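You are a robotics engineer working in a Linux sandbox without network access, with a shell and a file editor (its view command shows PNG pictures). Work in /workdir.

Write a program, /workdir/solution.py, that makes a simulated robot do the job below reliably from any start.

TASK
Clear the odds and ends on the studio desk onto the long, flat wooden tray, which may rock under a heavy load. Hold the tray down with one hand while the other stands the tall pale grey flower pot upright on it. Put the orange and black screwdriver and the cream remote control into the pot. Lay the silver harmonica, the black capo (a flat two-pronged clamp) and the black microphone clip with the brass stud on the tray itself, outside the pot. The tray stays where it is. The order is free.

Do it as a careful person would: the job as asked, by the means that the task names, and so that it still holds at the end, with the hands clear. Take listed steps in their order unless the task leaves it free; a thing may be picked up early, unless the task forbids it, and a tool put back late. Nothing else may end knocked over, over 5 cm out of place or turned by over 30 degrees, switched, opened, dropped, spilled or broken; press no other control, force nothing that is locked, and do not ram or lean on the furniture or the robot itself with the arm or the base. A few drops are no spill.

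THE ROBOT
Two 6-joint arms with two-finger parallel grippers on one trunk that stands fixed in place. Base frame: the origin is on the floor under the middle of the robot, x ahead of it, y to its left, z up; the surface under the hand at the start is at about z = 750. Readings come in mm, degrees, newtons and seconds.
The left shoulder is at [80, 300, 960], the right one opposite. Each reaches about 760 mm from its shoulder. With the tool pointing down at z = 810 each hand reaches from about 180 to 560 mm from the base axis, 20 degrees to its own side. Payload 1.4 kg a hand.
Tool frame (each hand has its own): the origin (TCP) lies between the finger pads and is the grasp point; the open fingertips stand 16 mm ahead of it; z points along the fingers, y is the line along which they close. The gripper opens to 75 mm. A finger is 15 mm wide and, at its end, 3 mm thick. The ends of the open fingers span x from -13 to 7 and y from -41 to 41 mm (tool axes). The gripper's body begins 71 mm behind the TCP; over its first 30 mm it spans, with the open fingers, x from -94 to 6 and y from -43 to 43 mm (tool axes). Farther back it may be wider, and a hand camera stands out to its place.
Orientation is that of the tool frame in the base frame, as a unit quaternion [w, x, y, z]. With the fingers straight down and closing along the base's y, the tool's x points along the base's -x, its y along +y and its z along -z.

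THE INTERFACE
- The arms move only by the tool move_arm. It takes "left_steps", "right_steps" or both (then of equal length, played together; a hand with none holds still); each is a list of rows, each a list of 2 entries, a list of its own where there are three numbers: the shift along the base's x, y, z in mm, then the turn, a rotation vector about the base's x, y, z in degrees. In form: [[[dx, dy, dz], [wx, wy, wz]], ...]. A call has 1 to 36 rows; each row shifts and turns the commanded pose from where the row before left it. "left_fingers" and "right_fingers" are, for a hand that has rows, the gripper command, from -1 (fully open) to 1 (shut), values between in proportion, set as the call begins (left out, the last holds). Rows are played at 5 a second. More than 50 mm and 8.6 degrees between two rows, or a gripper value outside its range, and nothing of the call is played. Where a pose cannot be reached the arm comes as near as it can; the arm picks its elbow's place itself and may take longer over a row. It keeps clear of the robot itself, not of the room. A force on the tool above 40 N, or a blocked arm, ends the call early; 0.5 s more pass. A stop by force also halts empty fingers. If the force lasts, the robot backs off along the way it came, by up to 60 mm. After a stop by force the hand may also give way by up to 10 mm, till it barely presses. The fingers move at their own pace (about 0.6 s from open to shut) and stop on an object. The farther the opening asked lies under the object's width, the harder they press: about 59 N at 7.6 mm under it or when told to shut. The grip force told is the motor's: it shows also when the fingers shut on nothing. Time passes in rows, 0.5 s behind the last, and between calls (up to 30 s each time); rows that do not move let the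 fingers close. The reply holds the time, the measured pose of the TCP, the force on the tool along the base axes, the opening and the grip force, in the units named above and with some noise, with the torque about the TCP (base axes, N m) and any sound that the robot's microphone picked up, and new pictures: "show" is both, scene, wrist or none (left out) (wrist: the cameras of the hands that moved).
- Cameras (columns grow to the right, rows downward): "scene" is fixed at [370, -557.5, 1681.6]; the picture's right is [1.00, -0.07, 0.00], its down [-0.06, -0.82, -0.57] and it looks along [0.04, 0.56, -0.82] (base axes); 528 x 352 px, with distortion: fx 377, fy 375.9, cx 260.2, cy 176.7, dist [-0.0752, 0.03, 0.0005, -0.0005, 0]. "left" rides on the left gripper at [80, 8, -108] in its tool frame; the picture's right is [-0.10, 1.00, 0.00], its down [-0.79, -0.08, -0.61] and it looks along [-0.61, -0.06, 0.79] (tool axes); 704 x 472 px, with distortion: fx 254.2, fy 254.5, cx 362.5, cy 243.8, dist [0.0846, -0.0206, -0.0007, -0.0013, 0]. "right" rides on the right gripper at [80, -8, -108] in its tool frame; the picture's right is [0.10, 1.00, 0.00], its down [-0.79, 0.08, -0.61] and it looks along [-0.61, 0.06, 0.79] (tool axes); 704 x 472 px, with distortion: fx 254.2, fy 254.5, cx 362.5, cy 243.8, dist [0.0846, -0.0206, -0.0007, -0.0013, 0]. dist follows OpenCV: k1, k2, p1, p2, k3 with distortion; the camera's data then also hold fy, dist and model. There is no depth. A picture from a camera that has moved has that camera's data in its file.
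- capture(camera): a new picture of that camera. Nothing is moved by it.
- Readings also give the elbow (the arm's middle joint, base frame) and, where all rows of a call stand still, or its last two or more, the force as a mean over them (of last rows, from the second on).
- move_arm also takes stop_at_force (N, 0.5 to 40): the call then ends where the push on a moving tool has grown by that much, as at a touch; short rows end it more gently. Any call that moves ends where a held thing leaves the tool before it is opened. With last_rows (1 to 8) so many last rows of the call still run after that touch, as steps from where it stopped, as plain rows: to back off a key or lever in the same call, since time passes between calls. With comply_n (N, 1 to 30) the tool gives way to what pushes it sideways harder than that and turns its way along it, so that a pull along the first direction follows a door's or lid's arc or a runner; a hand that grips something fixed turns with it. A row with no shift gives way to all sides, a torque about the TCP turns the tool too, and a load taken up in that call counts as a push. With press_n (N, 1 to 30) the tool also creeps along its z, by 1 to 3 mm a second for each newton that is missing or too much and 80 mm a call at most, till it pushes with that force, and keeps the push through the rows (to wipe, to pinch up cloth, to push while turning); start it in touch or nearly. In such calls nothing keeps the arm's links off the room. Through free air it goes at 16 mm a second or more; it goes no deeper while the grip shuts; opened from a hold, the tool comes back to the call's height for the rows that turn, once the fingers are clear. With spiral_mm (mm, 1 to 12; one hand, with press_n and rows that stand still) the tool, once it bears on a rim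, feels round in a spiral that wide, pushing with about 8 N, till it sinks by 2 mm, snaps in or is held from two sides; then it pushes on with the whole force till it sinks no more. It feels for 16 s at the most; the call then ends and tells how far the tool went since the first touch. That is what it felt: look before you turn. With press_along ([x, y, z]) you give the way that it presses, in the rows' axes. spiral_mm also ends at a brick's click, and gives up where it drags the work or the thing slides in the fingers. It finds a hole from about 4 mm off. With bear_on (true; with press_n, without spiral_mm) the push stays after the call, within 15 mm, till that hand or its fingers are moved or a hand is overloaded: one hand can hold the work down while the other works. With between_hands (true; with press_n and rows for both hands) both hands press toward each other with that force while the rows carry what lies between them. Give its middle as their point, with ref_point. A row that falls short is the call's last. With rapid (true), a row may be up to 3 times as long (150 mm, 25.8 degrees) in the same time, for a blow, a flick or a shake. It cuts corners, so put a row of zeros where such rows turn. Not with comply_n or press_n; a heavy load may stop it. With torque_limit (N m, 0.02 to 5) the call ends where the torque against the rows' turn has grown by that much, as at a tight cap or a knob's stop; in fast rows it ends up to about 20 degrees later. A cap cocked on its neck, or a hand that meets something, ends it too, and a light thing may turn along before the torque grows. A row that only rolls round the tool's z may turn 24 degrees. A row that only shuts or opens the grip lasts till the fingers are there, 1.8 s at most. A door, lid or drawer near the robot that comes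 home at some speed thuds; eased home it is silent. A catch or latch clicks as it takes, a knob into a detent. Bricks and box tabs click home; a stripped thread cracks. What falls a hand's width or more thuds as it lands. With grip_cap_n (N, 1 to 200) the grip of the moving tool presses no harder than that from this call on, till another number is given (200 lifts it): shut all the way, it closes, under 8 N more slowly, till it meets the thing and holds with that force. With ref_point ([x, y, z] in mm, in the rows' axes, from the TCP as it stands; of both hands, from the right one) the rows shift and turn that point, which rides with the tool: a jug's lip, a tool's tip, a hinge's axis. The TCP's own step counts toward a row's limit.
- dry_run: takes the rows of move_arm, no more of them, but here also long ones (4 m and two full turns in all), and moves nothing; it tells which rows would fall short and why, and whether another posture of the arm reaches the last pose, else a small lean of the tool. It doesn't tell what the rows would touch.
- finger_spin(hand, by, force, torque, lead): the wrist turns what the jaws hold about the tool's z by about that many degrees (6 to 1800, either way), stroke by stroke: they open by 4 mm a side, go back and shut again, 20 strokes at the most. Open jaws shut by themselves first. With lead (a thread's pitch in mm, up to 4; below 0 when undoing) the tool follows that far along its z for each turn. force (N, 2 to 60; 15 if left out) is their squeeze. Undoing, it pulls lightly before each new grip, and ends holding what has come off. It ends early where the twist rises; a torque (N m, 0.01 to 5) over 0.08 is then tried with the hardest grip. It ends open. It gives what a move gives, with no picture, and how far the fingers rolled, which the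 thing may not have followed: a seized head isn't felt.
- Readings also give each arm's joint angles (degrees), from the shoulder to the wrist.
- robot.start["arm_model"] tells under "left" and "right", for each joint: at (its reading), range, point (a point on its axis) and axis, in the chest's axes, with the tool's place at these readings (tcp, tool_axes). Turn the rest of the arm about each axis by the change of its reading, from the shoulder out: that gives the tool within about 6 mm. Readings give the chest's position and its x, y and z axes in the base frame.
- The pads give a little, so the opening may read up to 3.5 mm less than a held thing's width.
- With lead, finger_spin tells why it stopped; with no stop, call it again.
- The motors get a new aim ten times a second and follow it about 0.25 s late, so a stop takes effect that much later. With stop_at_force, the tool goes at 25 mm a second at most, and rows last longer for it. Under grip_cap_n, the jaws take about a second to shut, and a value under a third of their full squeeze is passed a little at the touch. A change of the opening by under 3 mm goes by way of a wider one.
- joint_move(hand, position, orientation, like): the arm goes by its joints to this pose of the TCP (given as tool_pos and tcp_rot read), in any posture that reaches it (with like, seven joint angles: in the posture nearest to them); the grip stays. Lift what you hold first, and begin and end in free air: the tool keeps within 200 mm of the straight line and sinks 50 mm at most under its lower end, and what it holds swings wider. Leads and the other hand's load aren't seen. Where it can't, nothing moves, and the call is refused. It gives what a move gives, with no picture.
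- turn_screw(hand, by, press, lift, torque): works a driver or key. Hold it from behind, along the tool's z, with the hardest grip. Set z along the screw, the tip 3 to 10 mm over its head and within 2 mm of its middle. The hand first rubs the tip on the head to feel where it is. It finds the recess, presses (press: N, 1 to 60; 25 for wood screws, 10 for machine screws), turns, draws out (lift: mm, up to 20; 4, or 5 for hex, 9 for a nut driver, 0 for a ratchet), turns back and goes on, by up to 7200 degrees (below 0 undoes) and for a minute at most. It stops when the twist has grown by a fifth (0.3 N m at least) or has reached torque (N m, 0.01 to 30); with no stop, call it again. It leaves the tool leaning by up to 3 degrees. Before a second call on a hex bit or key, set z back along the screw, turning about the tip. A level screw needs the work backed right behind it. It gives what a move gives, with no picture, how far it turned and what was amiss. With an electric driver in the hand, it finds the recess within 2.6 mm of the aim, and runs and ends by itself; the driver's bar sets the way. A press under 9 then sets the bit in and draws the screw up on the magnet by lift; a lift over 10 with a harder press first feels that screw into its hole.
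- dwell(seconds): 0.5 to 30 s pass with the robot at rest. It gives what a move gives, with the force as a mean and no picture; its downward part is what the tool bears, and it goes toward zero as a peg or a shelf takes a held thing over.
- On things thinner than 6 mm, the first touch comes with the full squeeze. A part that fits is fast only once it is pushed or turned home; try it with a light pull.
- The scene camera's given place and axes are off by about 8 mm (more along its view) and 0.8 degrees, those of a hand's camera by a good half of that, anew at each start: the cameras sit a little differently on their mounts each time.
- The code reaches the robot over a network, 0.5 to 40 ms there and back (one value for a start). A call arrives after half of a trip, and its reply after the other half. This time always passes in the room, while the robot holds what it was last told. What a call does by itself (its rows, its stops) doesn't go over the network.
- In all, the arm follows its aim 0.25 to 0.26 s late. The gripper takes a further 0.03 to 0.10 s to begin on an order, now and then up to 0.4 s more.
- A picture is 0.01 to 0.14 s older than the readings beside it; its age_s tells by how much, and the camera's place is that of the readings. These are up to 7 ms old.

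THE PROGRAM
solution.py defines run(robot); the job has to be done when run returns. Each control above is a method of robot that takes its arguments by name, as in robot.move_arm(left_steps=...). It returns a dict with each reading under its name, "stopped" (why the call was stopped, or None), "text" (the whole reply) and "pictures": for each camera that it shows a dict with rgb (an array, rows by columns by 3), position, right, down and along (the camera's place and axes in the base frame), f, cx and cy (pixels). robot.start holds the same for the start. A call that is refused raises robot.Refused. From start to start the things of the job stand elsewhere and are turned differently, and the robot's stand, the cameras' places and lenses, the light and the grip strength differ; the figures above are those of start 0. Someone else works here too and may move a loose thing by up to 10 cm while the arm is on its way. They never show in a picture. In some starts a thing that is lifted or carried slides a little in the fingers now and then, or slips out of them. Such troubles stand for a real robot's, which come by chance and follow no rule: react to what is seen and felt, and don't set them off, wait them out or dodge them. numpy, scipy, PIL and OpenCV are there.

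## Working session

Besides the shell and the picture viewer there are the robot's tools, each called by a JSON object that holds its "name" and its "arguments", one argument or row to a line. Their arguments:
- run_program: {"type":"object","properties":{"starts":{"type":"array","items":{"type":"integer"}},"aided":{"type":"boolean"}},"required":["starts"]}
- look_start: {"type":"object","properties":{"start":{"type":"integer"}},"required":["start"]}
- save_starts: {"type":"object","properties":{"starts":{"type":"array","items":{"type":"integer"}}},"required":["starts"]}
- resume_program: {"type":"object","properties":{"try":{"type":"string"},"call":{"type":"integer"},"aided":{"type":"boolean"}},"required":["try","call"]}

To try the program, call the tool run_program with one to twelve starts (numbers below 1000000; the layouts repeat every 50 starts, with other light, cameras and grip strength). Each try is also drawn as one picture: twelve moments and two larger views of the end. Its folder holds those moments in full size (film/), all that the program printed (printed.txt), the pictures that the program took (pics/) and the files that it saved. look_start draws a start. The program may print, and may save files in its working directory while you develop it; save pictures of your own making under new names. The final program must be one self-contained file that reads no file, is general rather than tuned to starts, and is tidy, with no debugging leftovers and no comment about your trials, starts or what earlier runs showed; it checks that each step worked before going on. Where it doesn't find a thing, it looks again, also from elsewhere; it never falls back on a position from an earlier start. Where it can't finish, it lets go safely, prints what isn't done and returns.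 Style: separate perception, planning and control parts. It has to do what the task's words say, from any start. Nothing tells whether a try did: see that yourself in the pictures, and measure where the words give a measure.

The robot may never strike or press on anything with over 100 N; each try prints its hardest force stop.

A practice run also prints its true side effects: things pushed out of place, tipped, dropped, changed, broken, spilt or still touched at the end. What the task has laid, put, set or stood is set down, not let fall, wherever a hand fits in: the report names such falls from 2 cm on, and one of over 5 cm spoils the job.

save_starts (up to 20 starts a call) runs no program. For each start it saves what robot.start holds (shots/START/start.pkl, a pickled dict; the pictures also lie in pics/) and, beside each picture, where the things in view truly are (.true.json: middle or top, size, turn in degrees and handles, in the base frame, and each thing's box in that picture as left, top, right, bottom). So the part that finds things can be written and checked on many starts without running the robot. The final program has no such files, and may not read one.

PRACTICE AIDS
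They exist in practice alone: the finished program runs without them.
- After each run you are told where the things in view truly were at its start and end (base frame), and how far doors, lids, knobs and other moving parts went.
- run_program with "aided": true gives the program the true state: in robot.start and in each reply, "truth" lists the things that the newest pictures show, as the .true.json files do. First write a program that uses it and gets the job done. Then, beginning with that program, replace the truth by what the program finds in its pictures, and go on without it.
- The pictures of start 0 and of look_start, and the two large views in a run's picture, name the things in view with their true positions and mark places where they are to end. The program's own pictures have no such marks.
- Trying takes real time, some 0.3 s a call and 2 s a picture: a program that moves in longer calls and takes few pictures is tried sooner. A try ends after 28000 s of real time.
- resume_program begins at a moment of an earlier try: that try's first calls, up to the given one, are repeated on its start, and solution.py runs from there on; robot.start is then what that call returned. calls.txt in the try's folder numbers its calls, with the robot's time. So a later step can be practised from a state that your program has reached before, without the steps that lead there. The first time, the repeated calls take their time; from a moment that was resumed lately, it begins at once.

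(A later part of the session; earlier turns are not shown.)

```bash
cd /workdir && cat src/c_perception.py
```

```text
# =============================================================================
# Perception
# =============================================================================

# Lightness, warmth and redness, counted from the desk's: middle and spread.
COLOURS = {"desk": ((-0.05, 0.0, 0.005), (0.32, 0.08, 0.03)),
           "tray": ((0.36, -0.255, 0.07), (0.16, 0.05, 0.025)),
           "black": ((-1.15, -0.3, 0.12), (0.42, 0.22, 0.06)),
           "orange": ((-0.1, 0.5, 0.16), (0.35, 0.2, 0.06)),
           "brass": ((-0.2, 0.4, -0.28), (0.4, 0.3, 0.1)),
           "cream": ((0.35, -0.47, 0.085), (0.22, 0.06, 0.025)),
           "silver": ((-0.15, -0.44, 0.11), (0.5, 0.11, 0.03)),
           "pale": ((0.1, -0.42, 0.115), (0.3, 0.15, 0.03))}
WOODS = ("desk", "tray")
ANY_COLOUR = 2.0
DEEPEST_SHADOW = 0.9
LEAST_MATCH = 0.45


def desk_tones(view):
    pixels = view.project(Grid(*WORK_AREA, 5).points(DESK_Z))
    return sample(view.tone, pixels)[sample(view.clear, pixels) > 0.99]


class Palette:
    """Tells colours apart whatever a camera's cast and a picture's exposure are, with the desk as the measure."""

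    def __init__(self, views):
        self.desk = {}
        for hand in HANDS:
            tones = np.vstack([desk_tones(v) for v in views if v.hand == hand])
            tones = tones[tones[:, 0] > np.median(tones[:, 0]) - 0.2]
            self.desk[hand] = np.median(tones[abs(tones[:, 1] - np.percentile(tones[:, 1], 80)) < 0.1], 0)

    def label(self, view):
        """Gives the view, for each colour, how sure each pixel is to have it rather than that of the wood."""
        desk = self.desk[view.hand].copy()
        tones = desk_tones(view)
        tones = tones[(abs(tones - desk) < (0.7, 0.08, 0.08)).all(1)]
        if len(tones) > 50:
            desk[0] = np.median(tones[:, 0])
        odds = {}
        for colour, (middle, spread) in COLOURS.items():
            off = (view.tone - np.float32(desk + middle)) / np.float32(spread)
            odds[colour] = (1 + (off * off).sum(2) / 5) ** -4 / np.float32(np.prod(spread))
        light = view.tone[..., 0]
        for colour in WOODS:
            odds[colour] *= np.clip((light - np.float32(desk[0] - DEEPEST_SHADOW)) / 0.4, 0, 1) ** 3
        pale = odds.pop("pale")
        wood, everything = odds["desk"] + odds["tray"], sum(odds.values()) + ANY_COLOUR
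        view.colours = {colour: own / (everything if colour in WOODS else own + wood + ANY_COLOUR)
                        for colour, own in odds.items()}
        view.colours["wood"] = wood / everything
        roughness = cv2.GaussianBlur(abs(light - cv2.GaussianBlur(light, (0, 0), 3)), (0, 0), 3)
        view.colours["pale"] = pale / (pale + odds["desk"] + odds["black"] + ANY_COLOUR)
        view.colours["smooth"] = view.colours["pale"] / (1 + (roughness / 0.04) ** 4)
        return view


def sharpness(view, points):
    """How finely, and how squarely from above, a view shows level places."""
    offsets = view.camera.p - points
    return 1e5 * np.maximum(offsets[..., 2], 0) ** 2 / (offsets * offsets).sum(-1) ** 2


def paint(image, corners, value):
    """Fills the convex hull of (column, row) corners."""
    cv2.fillConvexPoly(image, cv2.convexHull(np.rint(corners * 16).astype(np.int32)), value, cv2.LINE_8, 4)


def surroundings(covered, cell):
    """The band round a covered area."""
    distance = cv2.distanceTransform(np.uint8(~covered), cv2.DIST_L2, 3) * cell
    return (distance > 2.5) & (distance < 9)


def footprint(shape, pose, grid, eye=None):
    """Number (from 1) of the part that covers each cell, seen from an eye or else from high above."""
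    eye = pose.p + 1e5 * UP if eye is None else eye
    parts = [pose.apply(points) for _, points in shape.parts]
    labels = np.zeros(grid.shape, np.uint8)
    for i in np.argsort([-np.linalg.norm(points.mean(0) - eye) for points in parts]):
        paint(labels, ((cast(parts[i], eye, pose.p[2])[:, :2] - grid.low) / grid.cell)[:, ::-1], int(i) + 1)
    return labels


def silhouette(view, shape, pose):
    """Mask of the pixels that a thing covers in a view, and a few more."""
    mask = np.zeros(view.clear.shape, np.uint8)
    for _, points in shape.parts:
        inside = np.vstack([points, (points + points.mean(0)) / 2])
        pixels = view.project(pose.apply(inside))
        if (pixels[:, 0] > -900).sum() > 2:
            paint(mask, pixels[pixels[:, 0] > -900], 1)
    return cv2.dilate(mask, np.ones((7, 7), np.uint8))


def cast(points, eye, z):
    """Where the lines from an eye through points meet a level."""
    return eye + (points - eye) * (z - eye[2]) / np.minimum(points[:, 2:] - eye[2], -5)


def plan_view(masks, grid, z, colours):
    """Maps of colours on a level, from the masked pixels of all views together, and how well each cell was seen."""
    points = grid.points(z)
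    sums, seen = {colour: np.zeros(grid.shape, np.float32) for colour in colours}, np.full(grid.shape, 1e-3)
    for view, mask in masks.items():
        pixels = view.project(points)
        weight = sample(mask, pixels) * sharpness(view, points) ** 2
        seen += weight
        for colour in colours:
            sums[colour] += weight * sample(view.colours[colour], pixels)
    return {colour: np.float32(total / seen) for colour, total in sums.items()}, seen


def likely_poses(shape, views, grid, allowed, count, around="wood"):
    """The best places (x, y, yaw) for a shape's footprint on the colour maps."""
    names = np.array([""] + [colour for colour, _ in shape.parts])
    maps, _ = plan_view({v: v.clear for v in views}, grid, DESK_Z + shape.height / 2, {around, *names[1:]})
    for colour, values in maps.items():
        values[~allowed] = 0.7 if colour == around else 0.2
    half = np.ceil((shape.radius + 10) / grid.cell) * grid.cell
    patch = Grid((-half, -half), (half + 1, half + 1), grid.cell)
    best, yaws = np.zeros(grid.shape), np.zeros(grid.shape)
    for yaw in np.arange(-180, 180, min(12, 300 / shape.radius)):
        painted = names[footprint(shape, flat_pose(0, 0, 0, yaw), patch)]
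        masks = {colour: np.float32(painted == colour) for colour in set(names[1:])}
        inside = (sum(cv2.filter2D(maps[colour], -1, mask / mask.sum() ** 0.5) for colour, mask in masks.items())
                  / sum(mask.sum() ** 0.5 for mask in masks.values()))
        band = np.float32(surroundings(painted != "", grid.cell))
        score = inside * cv2.filter2D(maps[around], -1, band / band.sum()) * allowed
        yaws[score > best], best = yaw, np.maximum(best, score)
    peaks = np.argwhere((best == ndimage.maximum_filter(best, int(40 / grid.cell))) & (best > 0.15))
    peaks = sorted(map(tuple, peaks), key=lambda cell: -best[cell])[:count]
    return [(*grid.xy[cell], yaws[cell]) for cell in peaks]


def climb(score, start, steps, rounds):
    """Pattern search for the highest score; the steps are halved from round to round."""
    best, top = np.array(start, float), score(np.array(start, float))
    for size in 0.5 ** np.arange(rounds):
        for _ in range(6):
            before = top
            for step in np.vstack([np.diag(steps), -np.diag(steps)]) * size:
                value = score(best + step)
                if value > top:
                    best, top = best + step, value
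            if top == before:
                break
    return best, top


class Patch:
    """What one view shows round a thing's place, laid out on the surface under it."""

    def __init__(self, view, shape, pose):
        self.shape, self.eye = shape, view.camera.p
        outline = cast(pose.apply(shape.points), self.eye, pose.p[2])[:, :2]
        self.grid = Grid(outline.min(0) - 20, outline.max(0) + 20, 0.6)
        pixels = view.project(self.grid.points(pose.p[2]))
        self.weight = sample(view.of_desk, pixels) * np.float32(sharpness(view, pose.p))
        names = ["wood"] + [colour for colour, _ in shape.parts]
        colours = list(dict.fromkeys(names))
        self.colour_of_part = np.array([colours.index(name) for name in names])
        self.maps = np.array([self.weight * sample(view.colours[colour], pixels) for colour in colours])

    def painted(self, pose):
        return self.colour_of_part[footprint(self.shape, pose, self.grid, self.eye)]

    def agreement(self, pose):
        return np.take_along_axis(self.maps, self.painted(pose)[None], 0).sum()

    def tally(self, pose):
        """Agreeing and seen area of the band round the thing, and of each of its colours."""
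        labels = self.painted(pose)
        areas = [surroundings(labels > 0, self.grid.cell)] + [labels == n for n in range(1, len(self.maps))]
        return np.array([[agreeing[area].sum(), self.weight[area].sum()] for agreeing, area in zip(self.maps, areas)])


def visibility(view, shape, pose):
    return sample(view.of_desk, view.project(pose.apply(shape.points))).mean()


def fit_thing(shape, pose, views):
    """The pose near a guess at which a lying thing best fits the views, and how well it does (0 to 1)."""
    worth = {v: visibility(v, shape, pose) ** 2 * sharpness(v, pose.p) for v in views}
    patches = [Patch(v, shape, pose) for v in sorted(views, key=worth.get)[-4:]
               if worth[v] > max(0.04, 0.15 * max(worth.values()))]
    if not patches:
        return pose, 0.0

    def posed(x):
        return flat_pose(x[0], x[1], pose.p[2], x[2])

    best, _ = climb(lambda x: sum(patch.agreement(posed(x)) for patch in patches),
                    (*pose.p[:2], pose.yaw), (3, 3, 240 / shape.radius), 4)
    agreeing, seen = (sum(patch.tally(posed(best)) for patch in patches) + (0, 1e-6)).T
    shown = min(1.0, 2 * max(visibility(v, shape, posed(best)) for v in views))
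    return posed(best), shown * agreeing[0] / seen[0] * np.average(agreeing[1:] / seen[1:], weights=seen[1:] ** 0.5)


def pot_paleness(views, feet):
    """How much of a pot's body, standing at each of these places, the views show smooth and pale."""
    body = feet[:, None] + np.vstack([ring(radius - 18, z, 5) for radius, z in ((62, 30), (67, 90), (71, 150))])
    total, seen = np.zeros(len(feet)), np.full(len(feet), 3.0)
    for view in views:
        pixels = view.project(body)
        clear = sample(view.clear, pixels)
        total, seen = total + (clear * sample(view.colours["smooth"], pixels)).sum(1), seen + clear.sum(1)
    return total / seen


def pot_contrast(views, feet):
    """How clearly the views show the rim and the sides of a pot standing at each of these places."""
    total, seen = np.zeros(len(feet)), np.full(len(feet), 15.0)
    levels = np.linspace(25, 175, 12)
    radii = np.interp(levels, POT_LEVELS, POT_RADII)
    rim = np.array([ring(POT_RADII[-1] + off, POT_HEIGHT, 24) for off in (2.5, -2.5, -2.5 - POT_WALL, 2.5 - POT_WALL)])
    for view in views:
        dx, dy, dz = (view.camera.p - feet).T
        aside = np.arccos(np.minimum((POT_RADII[-1] + 0.07 * (dz - POT_HEIGHT)) / np.hypot(dx, dy), 1))
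        pairs = [np.broadcast_to(np.hstack([rim[:2], rim[2:]]), (len(feet), 2, 48, 3))]
        for bearing in (np.arctan2(dy, dx) + aside, np.arctan2(dy, dx) - aside):
            outward = np.c_[np.cos(bearing), np.sin(bearing), 0 * bearing][:, None, None]
            pairs.append(outward * (radii + [[2.5], [-2.5]])[..., None] + levels[:, None] * UP)
        pixels = view.project(feet[:, None, None] + np.concatenate(pairs, 2))
        tones, clear = sample(view.tone, pixels), sample(view.clear, pixels).min(1)
        step = np.linalg.norm((tones[:, 0] - tones[:, 1]) * (1, 2, 2), axis=2)
        edge = sample(view.colours["pale"], pixels[:, 1]) * step ** 2 / (step ** 2 + 0.1 ** 2)
        total, seen = total + (clear * edge).sum(1), seen + clear.sum(1)
    return total / seen


def fit_pot(feet, views):
    """The pot's pose near the best of these places, and how well it fits (0 to 1)."""
    paleness = pot_paleness(views, feet)
    palest = np.argsort(paleness)[-2500:]
    foot = feet[palest[(paleness[palest] * pot_contrast(views, feet[palest]) ** 2).argmax()]]
    best, contrast = climb(lambda x: pot_contrast(views, x[None])[0] - 3e-4 * (x[2] - foot[2]) ** 2, foot, (3, 3, 2), 3)
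    return Pose(best), contrast * min(1.0, pot_paleness(views, best[None])[0] / 0.35)


def find_tray(views):
    grid = Grid(*WORK_AREA, 3)
    for x, y, yaw in likely_poses(TRAY, views, grid, np.ones(grid.shape, bool), 1, around="desk"):
        return flat_pose(x, y, DESK_Z, yaw % 180 - 180)
    raise Trouble("the tray is not to be seen")


def find_front_edge(views, tray):
    """The desk's front edge as a pose on it, with x pointing onto the desk."""
    grid = Grid(tray.p[:2] - (190, 450), tray.p[:2] + (-40, 450), 1.5)
    desk = plan_view({v: v.clear for v in views}, grid, DESK_Z, ["desk"])[0]["desk"]
    line = block([-3, 3], np.arange(-440, 440, 4), [0]).reshape(2, -1, 3)

    def contrast(edge):
        off, on = grid.lookup(desk, edge.apply(line)).mean(1)
        return on - off

    return max((flat_pose(tray.p[0] - back, tray.p[1], DESK_Z, yaw)
                for back, yaw in lattice(np.arange(60, 160, 1.5), np.arange(-4, 4.1, 0.2))), key=contrast)


def signed_distance(mask, cell):
    """Distance to a masked area, below zero inside it."""
    outside, inside = (cv2.distanceTransform(np.uint8(m), cv2.DIST_L2, 5) for m in (~mask, mask))
    return (outside - inside + np.where(mask, 0.5, -0.5)) * cell


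class Scene:
    """What is known of the desk: the tray, where the things are, and the gear that is in the way."""

    def __init__(self, calibration, views):
        self.calibration, self.survey, self.close_ups = calibration, views, []
        calibration.fit_mounts(views)
        calibration.adjust(views)
        self.palette = Palette(views)
        for view in views:
            self.palette.label(view)
            view.features = None
        self.tray = calibration.adjust(views, find_tray(views))
        self.front_edge = find_front_edge(views, self.tray)
        self.grid = Grid(*WORK_AREA, 2)
        self.poses = {}         # where each thing was last seen
        self.lost = set()       # things that are no longer there, or were never seen
        for shape in (POT, SCREWDRIVER, REMOTE, HARMONICA, CAPO, CLIP):
            self.find(shape, views)
        self.map_gear(views)

    def level_at(self, xy):
        on_tray = (abs(self.tray.local([*xy, DESK_Z])[:2]) < BED_HIGH).all()
        return DESK_Z + TRAY_BED * on_tray

    def on_desk(self, points):
        return self.front_edge.local(points)[..., 0] > 2

    def on_tray(self, shape):
        """Whether all that a thing rests on is over the tray."""
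        if shape in self.lost or shape not in self.poses:
            return False
        points = self.tray.local(self.poses[shape].apply(ring(POT_RADII[0] - 5, 0) if shape is POT else shape.points))
        return ((points[:, :2] > (BED_LOW if shape is POT else -BED_HIGH)) & (points[:, :2] < BED_HIGH)).all()

    def learn_from(self, view):
        """Makes the arms' models right for the posture in which a close view was taken."""
        self.close_ups = self.close_ups[-7:] + [view]
        self.calibration.adjust(self.survey + self.close_ups, self.tray, settled=True)

    def prepare(self, view):
        if view.colours is None:
            self.palette.label(view)
        rows, columns = view.clear.shape
        pixels = lattice(np.arange(1.5, rows, 4), np.arange(1.5, columns, 4))[:, ::-1]
        depth = self.front_edge.local(view.on_level(pixels, DESK_Z))[:, 0].reshape(len(range(2, rows, 4)), -1)
        view.of_desk = view.clear * (cv2.resize(depth, (columns, rows)) > 2)
        if POT in self.poses:
            view.of_desk *= 1 - silhouette(view, POT, self.poses[POT])

    def check(self, shape, views):
        """Whether the views show a thing about where it is thought to be; its pose is then brought up to date."""
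        for view in views:
            self.prepare(view)
        known = self.poses[shape]
        if shape is POT:
            feet = Grid(known.p[:2] - 24, known.p[:2] + 25, 3).points(self.level_at(known.p[:2]))
            return self.accept(shape, *fit_pot(feet.reshape(-1, 3), views))
        return self.accept(shape, *fit_thing(shape, known, views))

    def find(self, shape, views, area=REACH_AREA):
        """Whether the views show a thing anywhere in an area; its pose is then brought up to date."""
        for view in views:
            self.prepare(view)
        grid = Grid(*np.clip(area, *REACH_AREA), 5 if shape is POT else 2)
        allowed = self.on_desk(grid.points(DESK_Z))
        if shape is POT:
            return self.accept(shape, *fit_pot(grid.points(DESK_Z + TRAY_BED / 2)[allowed], views))
        for other in self.poses.keys() - self.lost - {shape}:
            allowed &= footprint(other, self.poses[other], grid) == 0
        fits = [fit_thing(shape, flat_pose(x, y, self.level_at((x, y)), yaw), views)
                for x, y, yaw in likely_poses(shape, views, grid, allowed, 4)]
        fits = [fit for fit in fits if grid.lookup(allowed, fit[0].p)]
        note("   fits", [(p.p[:2].round(), round(p.yaw), round(float(q), 2)) for p, q in fits])  #DBG
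        return self.accept(shape, *max(fits, key=lambda fit: fit[1], default=(Pose(), 0)))

    def accept(self, shape, pose, match):
        seen(self, shape, pose, match)  #DBG
        if match > LEAST_MATCH:
            self.poses[shape] = pose
            self.lost.discard(shape)
        else:
            self.lost.add(shape)
        return shape not in self.lost

    def map_gear(self, views):
        """Maps the distance to the gear and to the leads: all that is not bare desk, the tray or one of the things."""
        masks = {}
        for view in views:
            masks[view] = view.of_desk.copy()
            for shape, pose in self.poses.items():
                masks[view] *= 1 - silhouette(view, shape, pose)
        maps, seen = plan_view(masks, self.grid, DESK_Z + 2, ["desk", "tray"])
        by_tray = signed_distance(footprint(TRAY, self.tray, self.grid) > 0, self.grid.cell) < 8
        taken = maps["desk"] + np.where(by_tray, 1, 0.25) * maps["tray"] < 0.3
        taken = taken[tuple(ndimage.distance_transform_edt(seen < 0.02, return_distances=False, return_indices=True))]
        taken &= self.front_edge.local(self.grid.points(DESK_Z))[..., 0] > 8
        for shape, pose in self.poses.items():
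            taken &= signed_distance(footprint(shape, pose, self.grid) > 0, self.grid.cell) > 3
        bulky = ndimage.binary_opening(taken, np.ones((5, 5)))
        pieces, _ = ndimage.label(taken, np.ones((3, 3)))
        self.gear_distance = signed_distance(bulky, self.grid.cell)
        self.lead_distance = signed_distance(taken & (np.bincount(pieces.ravel())[pieces] > 25), self.grid.cell)
```

```bash
cd /workdir && cat src/d_planning.py
```

```text
# =============================================================================
# Planning
# =============================================================================

HOVER = 55.0
TIP_MARGIN = 3.0
POT_LANE = 13.0
HOLD_OPENING = 16.0
FINGERTIP = np.array([[7, 0, 15], [5.5, 0, 16.3], [-6.5, 0, 15], [-13, 0, 7]])
FINGERTIP_THICKNESS = 3.2
RESTS = {hand: tool_pose((280, 290 * SIDE[hand], 960)) for hand in HANDS}
# The boom microphone hangs over the desk's right end, above the hand cameras' sight (tray frame).
BOOM, BOOM_RADIUS = np.linspace((435, -39, 338), (615, -3, 338), 7), 35.0
# The gear is this high at its edge and at most; the screens at the back rise beyond that.
GEAR_EDGE, GEAR_TOP, LEAD_TOP, SCREENS_FROM = 22.0, 42.0, 3.0, 190.0


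def polyline(corners, spacing):
    return np.vstack([np.linspace(a, b, int(np.linalg.norm(np.subtract(b, a)) / spacing) + 2)[:-1]
                      for a, b in zip(corners, corners[1:])] + [corners[-1:]])


def both_fingers(points, opening):
    points = points + [0, opening / 2, 0]
    return np.vstack([points, points * [1, -1, 1]])


def fingertips(opening):
    return both_fingers(np.vstack([FINGERTIP, FINGERTIP + [0, FINGERTIP_THICKNESS, 0]]), opening)


def finger_edges(opening):
    pad = [(9, 0, -66), (7, 0, -12), *FINGERTIP, (-40, 0, -24), (-75, 0, -66)]
    back = [(8, 23, -54), (7, 7, -12), *(FINGERTIP + [0, FINGERTIP_THICKNESS, 0]), (-40, 5, -24), (-40, 23, -70)]
    return both_fingers(np.vstack([polyline(pad, 8), polyline(back, 8)]), opening)


def hand_balls(hand, opening, load=()):
    """Middles (tool frame) and radii of balls that cover the hand and its load, with a margin."""
    body = [polyline([(6, 43, z), (-94, 43, z), (-94, -43, z), (6, -43, z), (6, 43, z)], 16) for z in (-68, -101)]
    edges = np.vstack([finger_edges(opening)] + body)
    margins = TIP_MARGIN + 0.07 * np.maximum(np.hypot(edges[:, 0], edges[:, 2] - 16) - 16, 0)
    camera_and_motor = np.array([(80, 8 * SIDE[hand], -108, 26), (55, 0, -122, 18), (25, 0, -135, 18),
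                                 (-44, 0, -120, 50), (-44, 0, -160, 50)])
    load = np.reshape(load, (-1, 3))
    return (np.vstack([edges, camera_and_motor[:, :3], load]),
            np.r_[margins, camera_and_motor[:, 3], np.full(len(load), 9.0)])


def arm_balls(arm, angles, hand_model):
    """The balls of a hand and its arm in the base frame, for many postures."""
    p, R, joints, _ = arm.chain.forward(angles)
    links = np.concatenate([np.linspace(joints[:, 1], joints[:, 2], 4, axis=1)[:, 1:],
                            np.linspace(joints[:, 2], joints[:, 3], 8, axis=1)[:, 1:], joints[:, 4:5]], 1)
    points, radii = hand_model
    return (np.concatenate([p[:, None] + points @ R.transpose(0, 2, 1), links], 1),
            np.r_[radii, np.full(links.shape[1], 56.0)])


def distance_to(shape, pose, points):
    """A lower bound of the distance from points to a thing."""
    local = pose.local(points)
    radius, z = np.hypot(local[..., 0], local[..., 1]), local[..., 2]
    if shape is POT:
        wall = abs(radius - np.interp(z, POT_LEVELS, POT_RADII) + POT_WALL / 2) - POT_WALL / 2
        return np.where(z > POT_HEIGHT, np.hypot(np.maximum(wall, 0), z - POT_HEIGHT), wall)
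    distance = np.maximum(radius - shape.radius, z - shape.height)
    near = distance < 60
    distance[near] = np.min([(local[near] @ faces[:, :3].T + faces[:, 3]).max(1) for faces in shape.faces], 0)
    return distance


class Room:
    """The free space for one arm, with the things at given poses and the other arm in a given posture."""

    def __init__(self, scene, poses, hand, other_angles):
        self.scene, self.poses, self.hand, self.arm = scene, poses, hand, scene.calibration.arms[hand]
        coarse = np.array([(0, 0, -5), (-30, 0, -50), (-44, 0, -90), (-44, 0, -150), (70, 0, -110)]), [45, 65, 75, 55, 35]
        points, self.other_radii = arm_balls(scene.calibration.arms[OTHER[hand]], other_angles, coarse)
        self.other_points = points[0]

    def slack(self, points, radii):
        """How far each set of balls keeps from everything; below zero if it cuts into something."""
        scene, height = self.scene, points[..., 2] - DESK_Z
        gear, on_tray = scene.grid.lookup(scene.gear_distance, points), scene.tray.local(points)
        top = np.minimum(GEAR_EDGE + 0.7 * np.maximum(-gear, 0), GEAR_TOP)
        off_tray = (abs(on_tray[..., :2]) - BED_HIGH).max(-1)
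        distances = [np.maximum(gear, height - top),
                     np.maximum(scene.grid.lookup(scene.lead_distance, points), height - LEAD_TOP),
                     np.maximum(gear, 0.65 * (height - GEAR_TOP - 1.15 * (on_tray[..., 1] - SCREENS_FROM))),
                     np.maximum(np.maximum(off_tray, on_tray[..., 1] - BED_LOW[1]), height - TRAY_STRIP),
                     np.maximum(abs(off_tray + 2) - 2, height - TRAY_BED)]
        distances += [distance_to(shape, pose, points) for shape, pose in self.poses.items()]
        centres = np.vstack([scene.tray.apply(BOOM), self.other_points])
        for centre, radius in zip(centres, np.r_[np.full(len(BOOM), BOOM_RADIUS), self.other_radii + 10]):
            if (abs(points[..., 1] - centre[1]) < radius + 70).any():
                distances.append(np.sqrt(((points - centre) ** 2).sum(-1)) - radius)
        self.dbg = (np.array(distances) - radii, points)  #DBG
        sunk = height - TRAY_BED * (off_tray < 0) < radii - TIP_MARGIN - 0.5
        return np.where(sunk, -1.0, np.min(distances, 0) - radii).min(-1)

    def slack_in(self, angles, opening, load=()):
        model = hand_balls(self.hand, opening, load)
        return np.concatenate([self.slack(*arm_balls(self.arm, angles[i:i + 400], model))
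                               for i in range(0, len(angles), 400)])

    def judge(self, strokes, opening):
        """A cost for each row of poses that the empty hand passes; infinite if one is out of reach or blocked."""
        costs = np.zeros(len(strokes))
        for poses in zip(*strokes):
            alive = np.flatnonzero(costs < np.inf)
            if not len(alive):
                break
            angles, reached = self.arm.postures([poses[i] for i in alive])
            slack = np.full(len(alive), -1.0)
            if reached.any():
                slack[reached] = self.slack_in(angles[reached], opening)
            stretch = np.maximum(45 - angles[:, 2], 0) / 20
            costs[alive] = np.maximum(costs[alive], np.where(slack < 0, np.inf, stretch ** 2 + 3 * np.exp(-abs(slack) / 3)))
        return costs

    def route(self, start, goal, opening, load=()):
        """Poses along a free way between two poses, by a road map whose roads are tested as they are needed."""
        ends, _ = self.arm.chain.solve([start, goal], offsets=self.arm.errors[:6])
        between = [self.arm.chain.pose(q) for q in np.linspace(*ends, 4)]
        vias = [Pose(place.p + shift, facing.R) for place in between for facing in between
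                for shift in lattice([0, -70], [0, 80 * SIDE[self.hand]], [0, 35, 90, 170])]
        angles, reached = self.arm.postures(vias)
        nodes = np.vstack([ends, angles[reached]])
        slack = self.slack_in(nodes, opening, load)
        keep = np.r_[True, True, slack[2:] > 10]
        nodes, slack = nodes[keep], np.minimum(slack[keep], 10)
        places = self.arm.chain.forward(nodes)[0]
        lengths = np.maximum(np.linalg.norm(places[:, None] - places, axis=2), 3 * abs(nodes[:, None] - nodes).max(2))
        over_edge = np.maximum(20 - self.scene.front_edge.local(places)[:, 0], 0) * (len(load) > 0)
        costs = lengths + 20 + 3 * (over_edge + over_edge[:, None])

        def free(a, b):
            gone = np.linspace(0, lengths[a, b], int(lengths[a, b] / 10) + 3)
            wanted = np.minimum(np.minimum(slack[a] + 0.1 * gone, slack[b] + 0.1 * gone[::-1]) - 2, 6)
            return (self.slack_in(np.linspace(nodes[a], nodes[b], len(gone)), opening, load) >= wanted).all()

        tested = set()
        for _ in range(1500):
            after = dijkstra(costs, indices=1, return_predecessors=True)[1]
            if after[0] < 0:
                break
            roads = [(0, after[0])]
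            while roads[-1][1] != 1:
                roads.append((roads[-1][1], after[roads[-1][1]]))
            blocked = [road for road in roads if road not in tested and not free(*road)]
            tested.update(roads)
            for a, b in blocked:
                costs[a, b] = costs[b, a] = 0
            if not blocked:
                steps = np.vstack([np.linspace(nodes[a], nodes[b], int(lengths[a, b] / 19) + 2)[1:] for a, b in roads])
                return [self.arm.chain.pose(q) for q in steps[:-1]] + [goal]
        raise Trouble(f"there is no free way for the {self.hand} hand")


@dataclass(eq=False)
class Grasp:
    hand: str
    grip: Grip
    opening: float
    on_thing: Pose          # the tool in the thing's frame
    retreat: np.ndarray     # the direction that the hand comes from, in the thing's frame
    cost: float

    def pose(self, thing_pose, back=0.0):
        return thing_pose @ self.on_thing.shifted(back * self.retreat)

    @property
    def release_opening(self):
        return min(self.opening, self.grip.width + max(12, 36 - self.grip.width))


@dataclass(eq=False)
class Delivery:
    """The hand comes straight down from above to where it lets go."""
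    release: Pose
    rise: float
    cost: float

    @property
    def above(self):
        return self.release.shifted(self.rise * UP)

    @property
    def clear(self):
        return self.release.shifted(max(self.rise, HOVER) * UP)


def hanging_cost(shape, tool):
    """How badly a thing held by a tool at this pose would hang down into the pot.

    It goes in deepest if its far end lies ahead of the fingers and on the camera's side.
    """
    aside, _, ahead = max(tool.local(shape.points), key=np.linalg.norm)
    depth = np.hypot(aside, ahead) + 0.6 * ahead + (40 if aside > 0 else -45)
    return (max(POT_HEIGHT - depth, 0) / 25) ** 2


def grasps_on(shape, hand):
    """All ways to pinch a thing that lies free."""
    grasps = []
    for grip in shape.grips:
        for opening, flip, roll, pitch in lattice(grip.openings, (-90, 90), range(-grip.most_roll, grip.most_roll + 1, 5),
                                                  (-55, -50, -45, -40, -30, -20, -10, 0, 10, 20, 30)):
            frame = turn((grip.across + flip) * UP) @ turn([roll, 0, 0])
            R, retreat = frame @ turn([0, pitch, 0]) @ TOOL_DOWN, frame[:, 2]
            tips = (fingertips(opening) - [0, 0, 10]) @ R.T
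            reach = -(tips @ retreat).min()
            bite = min(grip.bite[1], reach + (grip.at[2] + tips[:, 2].min()) / retreat[2])
            pose = Pose(grip.at + (reach - bite) * retreat - 10 * R[:, 2], R)
            if bite >= grip.bite[0] and distance_to(shape, Pose(), pose.apply(finger_edges(opening))).min() > 1:
                cost = (grip.cost + (grip.openings[0] - opening) / 5 + (roll / 12) ** 2 + (pitch / 35) ** 2
                        + (grip.bite[1] - bite) / 4 + (hanging_cost(shape, pose) if shape in FOR_POT else 0))
                grasps.append(Grasp(hand, grip, opening, pose, retreat, cost))
    return grasps


def ways_into_pot(shape, grasp):
    """Tool poses (pot frame, pointing along x) that hold a thing as deep in the pot as can be, with rise and cost."""
    load = grasp.on_thing.local(shape.points)
    points, radii = hand_balls(grasp.hand, grasp.release_opening, load)
    ways = []
    far_end = max(load, key=np.linalg.norm)
    for lean, ahead in lattice(range(30, 96, 5), range(-50, 41, 10)):
        R = tool_pose((0, 0, 0), 180 * (far_end[0] < 0), lean_y=-lean).R
        end = min(load @ R.T, key=lambda point: point[2])
        gaps = np.arange(POT_HEIGHT - POT_FLOOR + 20, 0, -4)
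        places = np.c_[0 * gaps + ahead, 0 * gaps, POT_FLOOR + gaps - end[2]]
        slack = np.minimum.accumulate((distance_to(POT, Pose(), places[:, None] + points @ R.T) - radii).min(1))
        off_middle = abs(ahead + end[0]) / 25
        costs = np.where(slack > 0, (gaps / 18) ** 2 + 3 * np.exp(-abs(slack) / 4) + off_middle ** 2, np.inf)
        best = costs.argmin()
        if gaps[best] < 140:
            ways.append((Pose(places[best], R), gaps[0] - gaps[best], costs[best]))
    return sorted(ways, key=lambda way: way[2])[:8]


def cheapest(options, extra_costs, count):
    """The best few options, each with its extra cost added."""
    priced = [replace(option, cost=option.cost + extra) for option, extra in zip(options, extra_costs) if extra < np.inf]
    return sorted(priced, key=lambda option: option.cost)[:count]


class Planner:
    """Chooses grasps, places and viewpoints."""

    def __init__(self, scene):
        self.scene = scene
        self.grasps_on, self.ways_into_pot = cache(grasps_on), cache(ways_into_pot)

    def room(self, hand, poses, without=None, other_pose=None):
        angles, _ = self.scene.calibration.arms[OTHER[hand]].postures([other_pose or RESTS[OTHER[hand]]])
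        return Room(self.scene, {shape: pose for shape, pose in poses.items() if shape is not without}, hand, angles)

    def grasps(self, shape, hand, poses):
        room, found = self.room(hand, poses, without=shape), []
        for opening in {opening for grip in shape.grips for opening in grip.openings}:
            grasps = [grasp for grasp in self.grasps_on(shape, hand) if grasp.opening == opening]
            strokes = [[grasp.pose(poses[shape], back) for back in (0, HOVER, 12)] for grasp in grasps]
            costs = room.judge(strokes, opening)
            found += [(grasp.cost + cost, grasp) for grasp, cost in zip(grasps, costs) if cost < np.inf]
        return found

    def transfer(self, shape, poses, pot_place, surcharge=lambda grasp: 0):
        """Cost, grasp and delivery of the best way to take a thing where it belongs, or None."""
        best = None
        grasps = [(cost + surcharge(grasp), grasp) for hand in HANDS for cost, grasp in self.grasps(shape, hand, poses)]
        for tries, (cost, grasp) in enumerate(sorted(grasps, key=lambda priced: priced[0])[:30]):
            if best and (tries >= 4 or cost > best[0]):
                break
            for delivery in self.deliveries(shape, grasp, poses, pot_place)[:1]:
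                if not best or cost + delivery.cost < best[0]:
                    best = cost + delivery.cost, grasp, delivery
        return best

    def deliveries(self, shape, grasp, poses, pot_place):
        """The best few ways to set down a thing that is held so."""
        room = self.room(grasp.hand, poses, without=shape)
        if shape in FOR_POT:
            options = [Delivery(flat_pose(*pot_place, heading) @ pose, rise, cost + (heading / 150) ** 2)
                       for pose, rise, cost in self.ways_into_pot(shape, grasp) for heading in range(-120, 121, 15)]
        elif shape is POT:
            options = [Delivery(grasp.pose(flat_pose(*pot_place, yaw)), 35, (yaw / 30) ** 2) for yaw in range(-60, 61, 10)]
        else:
            options = [Delivery(grasp.pose(pose), HOVER - TRAY_BED, cost)
                       for cost, pose in self.places_on_tray(shape, poses[shape], room.poses, pot_place)]
        for first in range(0, len(options), 150):
            batch = options[first:first + 150]
            costs = room.judge([[option.release, option.clear] for option in batch], grasp.release_opening)
            if costs.min() < np.inf:
                return cheapest(batch, costs, 5)
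        return []

    def places_on_tray(self, shape, now, others, pot_place):
        """Free poses on the tray's bed with their costs, the best first: the things leave room for the pot."""
        tray = self.scene.tray
        spots = lattice(range(-190, 191, 10), range(-25, 48, 12), range(-90, 91, 15))
        middles = tray.apply(np.c_[spots[:, :2], np.full(len(spots), TRAY_BED)])
        facings = turn(np.outer(now.yaw + spots[:, 2], UP))
        points = middles[:, None] + shape.outline @ facings.transpose(0, 2, 1)
        local = tray.local(points)[..., :2]
        border = np.minimum(local - BED_LOW, BED_HIGH - local).min((1, 2))
        apart = from_pot = np.linalg.norm(points - pot_place, axis=2).min(1) - POT_RADII[1]
        for other, pose in others.items():
            sides = ConvexHull(pose.apply(other.outline)[:, :2]).equations
            apart = np.minimum(apart, (points[..., :2] @ sides[:, :2].T + sides[:, 2]).min(1).max(1))
        costs = ((from_pot.max() - from_pot) / 30 + (spots[:, 1] + 25) / 60 + np.linalg.norm(middles - now.p, axis=1) / 250
                 + (spots[:, 2] / 100) ** 2 + 1.5 * np.exp(-abs(border - 10) / 6) + 3 * np.exp(-abs(apart - 10) / 6))
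        return [(costs[i], Pose(middles[i], facings[i])) for i in np.argsort(costs) if min(border[i], apart[i]) > 10]

    def pot_place(self, poses):
        """Where on the tray the pot leaves the best ways for the things that are to go into it."""
        places = [self.scene.tray.apply([along, POT_LANE, TRAY_BED]) for along in (30, 10, 60, 85, 110, 135, -50, -110)]
        costs = []
        for place in places:
            gap = min([100] + [np.hypot(*(pose.apply(shape.outline) - place)[:, :2].T).min() - POT_RADII[1]
                               for shape, pose in poses.items() if shape is not POT])
            plans = [self.transfer(shape, poses if shape is POT else {**poses, POT: Pose(place)}, place)
                     for shape in (POT, *FOR_POT) if shape in poses and gap > 8]
            costs.append(sum(plan[0] if plan else 100 for plan in plans) + 1000 * np.exp(-max(gap - 8, 0) / 1.5))
            note("   pot place", self.scene.tray.local(place)[0].round(), round(gap), [plan and round(plan[0]) for plan in plans])  #DBG
            if costs[-1] < 14:
                break
        return places[np.argmin(costs)]

    def tray_hold(self, hand, carrier_pose, pot_place):
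        """A pose whose fingertips rest on the tray, well away from the pot's place and the hand that brings it."""
        room = self.room(hand, {**self.scene.poses, POT: Pose(pot_place)}, other_pose=carrier_pose)
        holds = []
        for x, y, yaw, lean in lattice(range(-195, 196, 15), (-64, -35, -10, 20, 55), (0, -45, 45), (0, -20)):
            spot = self.scene.tray.apply([x, y, TRAY_BED if y > BED_LOW[1] else TRAY_STRIP])
            R = turn(yaw * UP) @ TOOL_DOWN @ turn([0, lean, 0])
            cost = abs(yaw) / 90 + abs(lean) / 40 + (y / 45) ** 2 + 4 * np.exp(-SIDE[hand] * (spot - pot_place)[1] / 120)
            holds.append((cost, Pose(spot - (fingertips(HOLD_OPENING) @ R.T)[:, 2].min() * UP, R)))
        costs, poses = zip(*sorted(holds, key=lambda hold: hold[0])[:450])
        costs += room.judge([[pose.shifted(5 * UP), pose.shifted(HOVER * UP)] for pose in poses], HOLD_OPENING + 10)
        if costs.min() == np.inf:
            raise Trouble("there is no room to hold the tray down")
        return poses[costs.argmin()]

    def viewpoint(self, xy):
        """The hand and the pose for a good look down at a place, or None."""
        sight, found = unit(np.array([-0.3, 0, 1])), []
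        for hand in HANDS:
            choices = lattice(range(-80, 81, 20), (-15, 0, 15), (10, 0, -15, -30), (230, 280, 330))
            poses = [tool_pose((*xy, DESK_Z), *choice[:3]) @ Pose(-choice[3] * sight - nominal_mount(hand).p)
                     for choice in choices]
            costs = self.room(hand, self.scene.poses).judge([[pose, pose.shifted(-15 * UP)] for pose in poses], FULL_OPENING)
            for pose, choice, cost in zip(poses, choices, costs):
                line = np.linspace((*xy, DESK_Z), pose.apply(nominal_mount(hand).p), 12)[2:]
                hidden = POT in self.scene.poses and distance_to(POT, self.scene.poses[POT], line).min() < 25
                found.append((cost + 5 * hidden + 8 * (1 + pose.R[2] @ sight) + abs(choice[0]) / 100
                              + abs(choice[3] - 290) / 60 - SIDE[hand] * xy[1] / 300, hand, pose))
        cost, hand, pose = min(found, key=lambda option: option[0])
        return (hand, pose) if cost < np.inf else None
```

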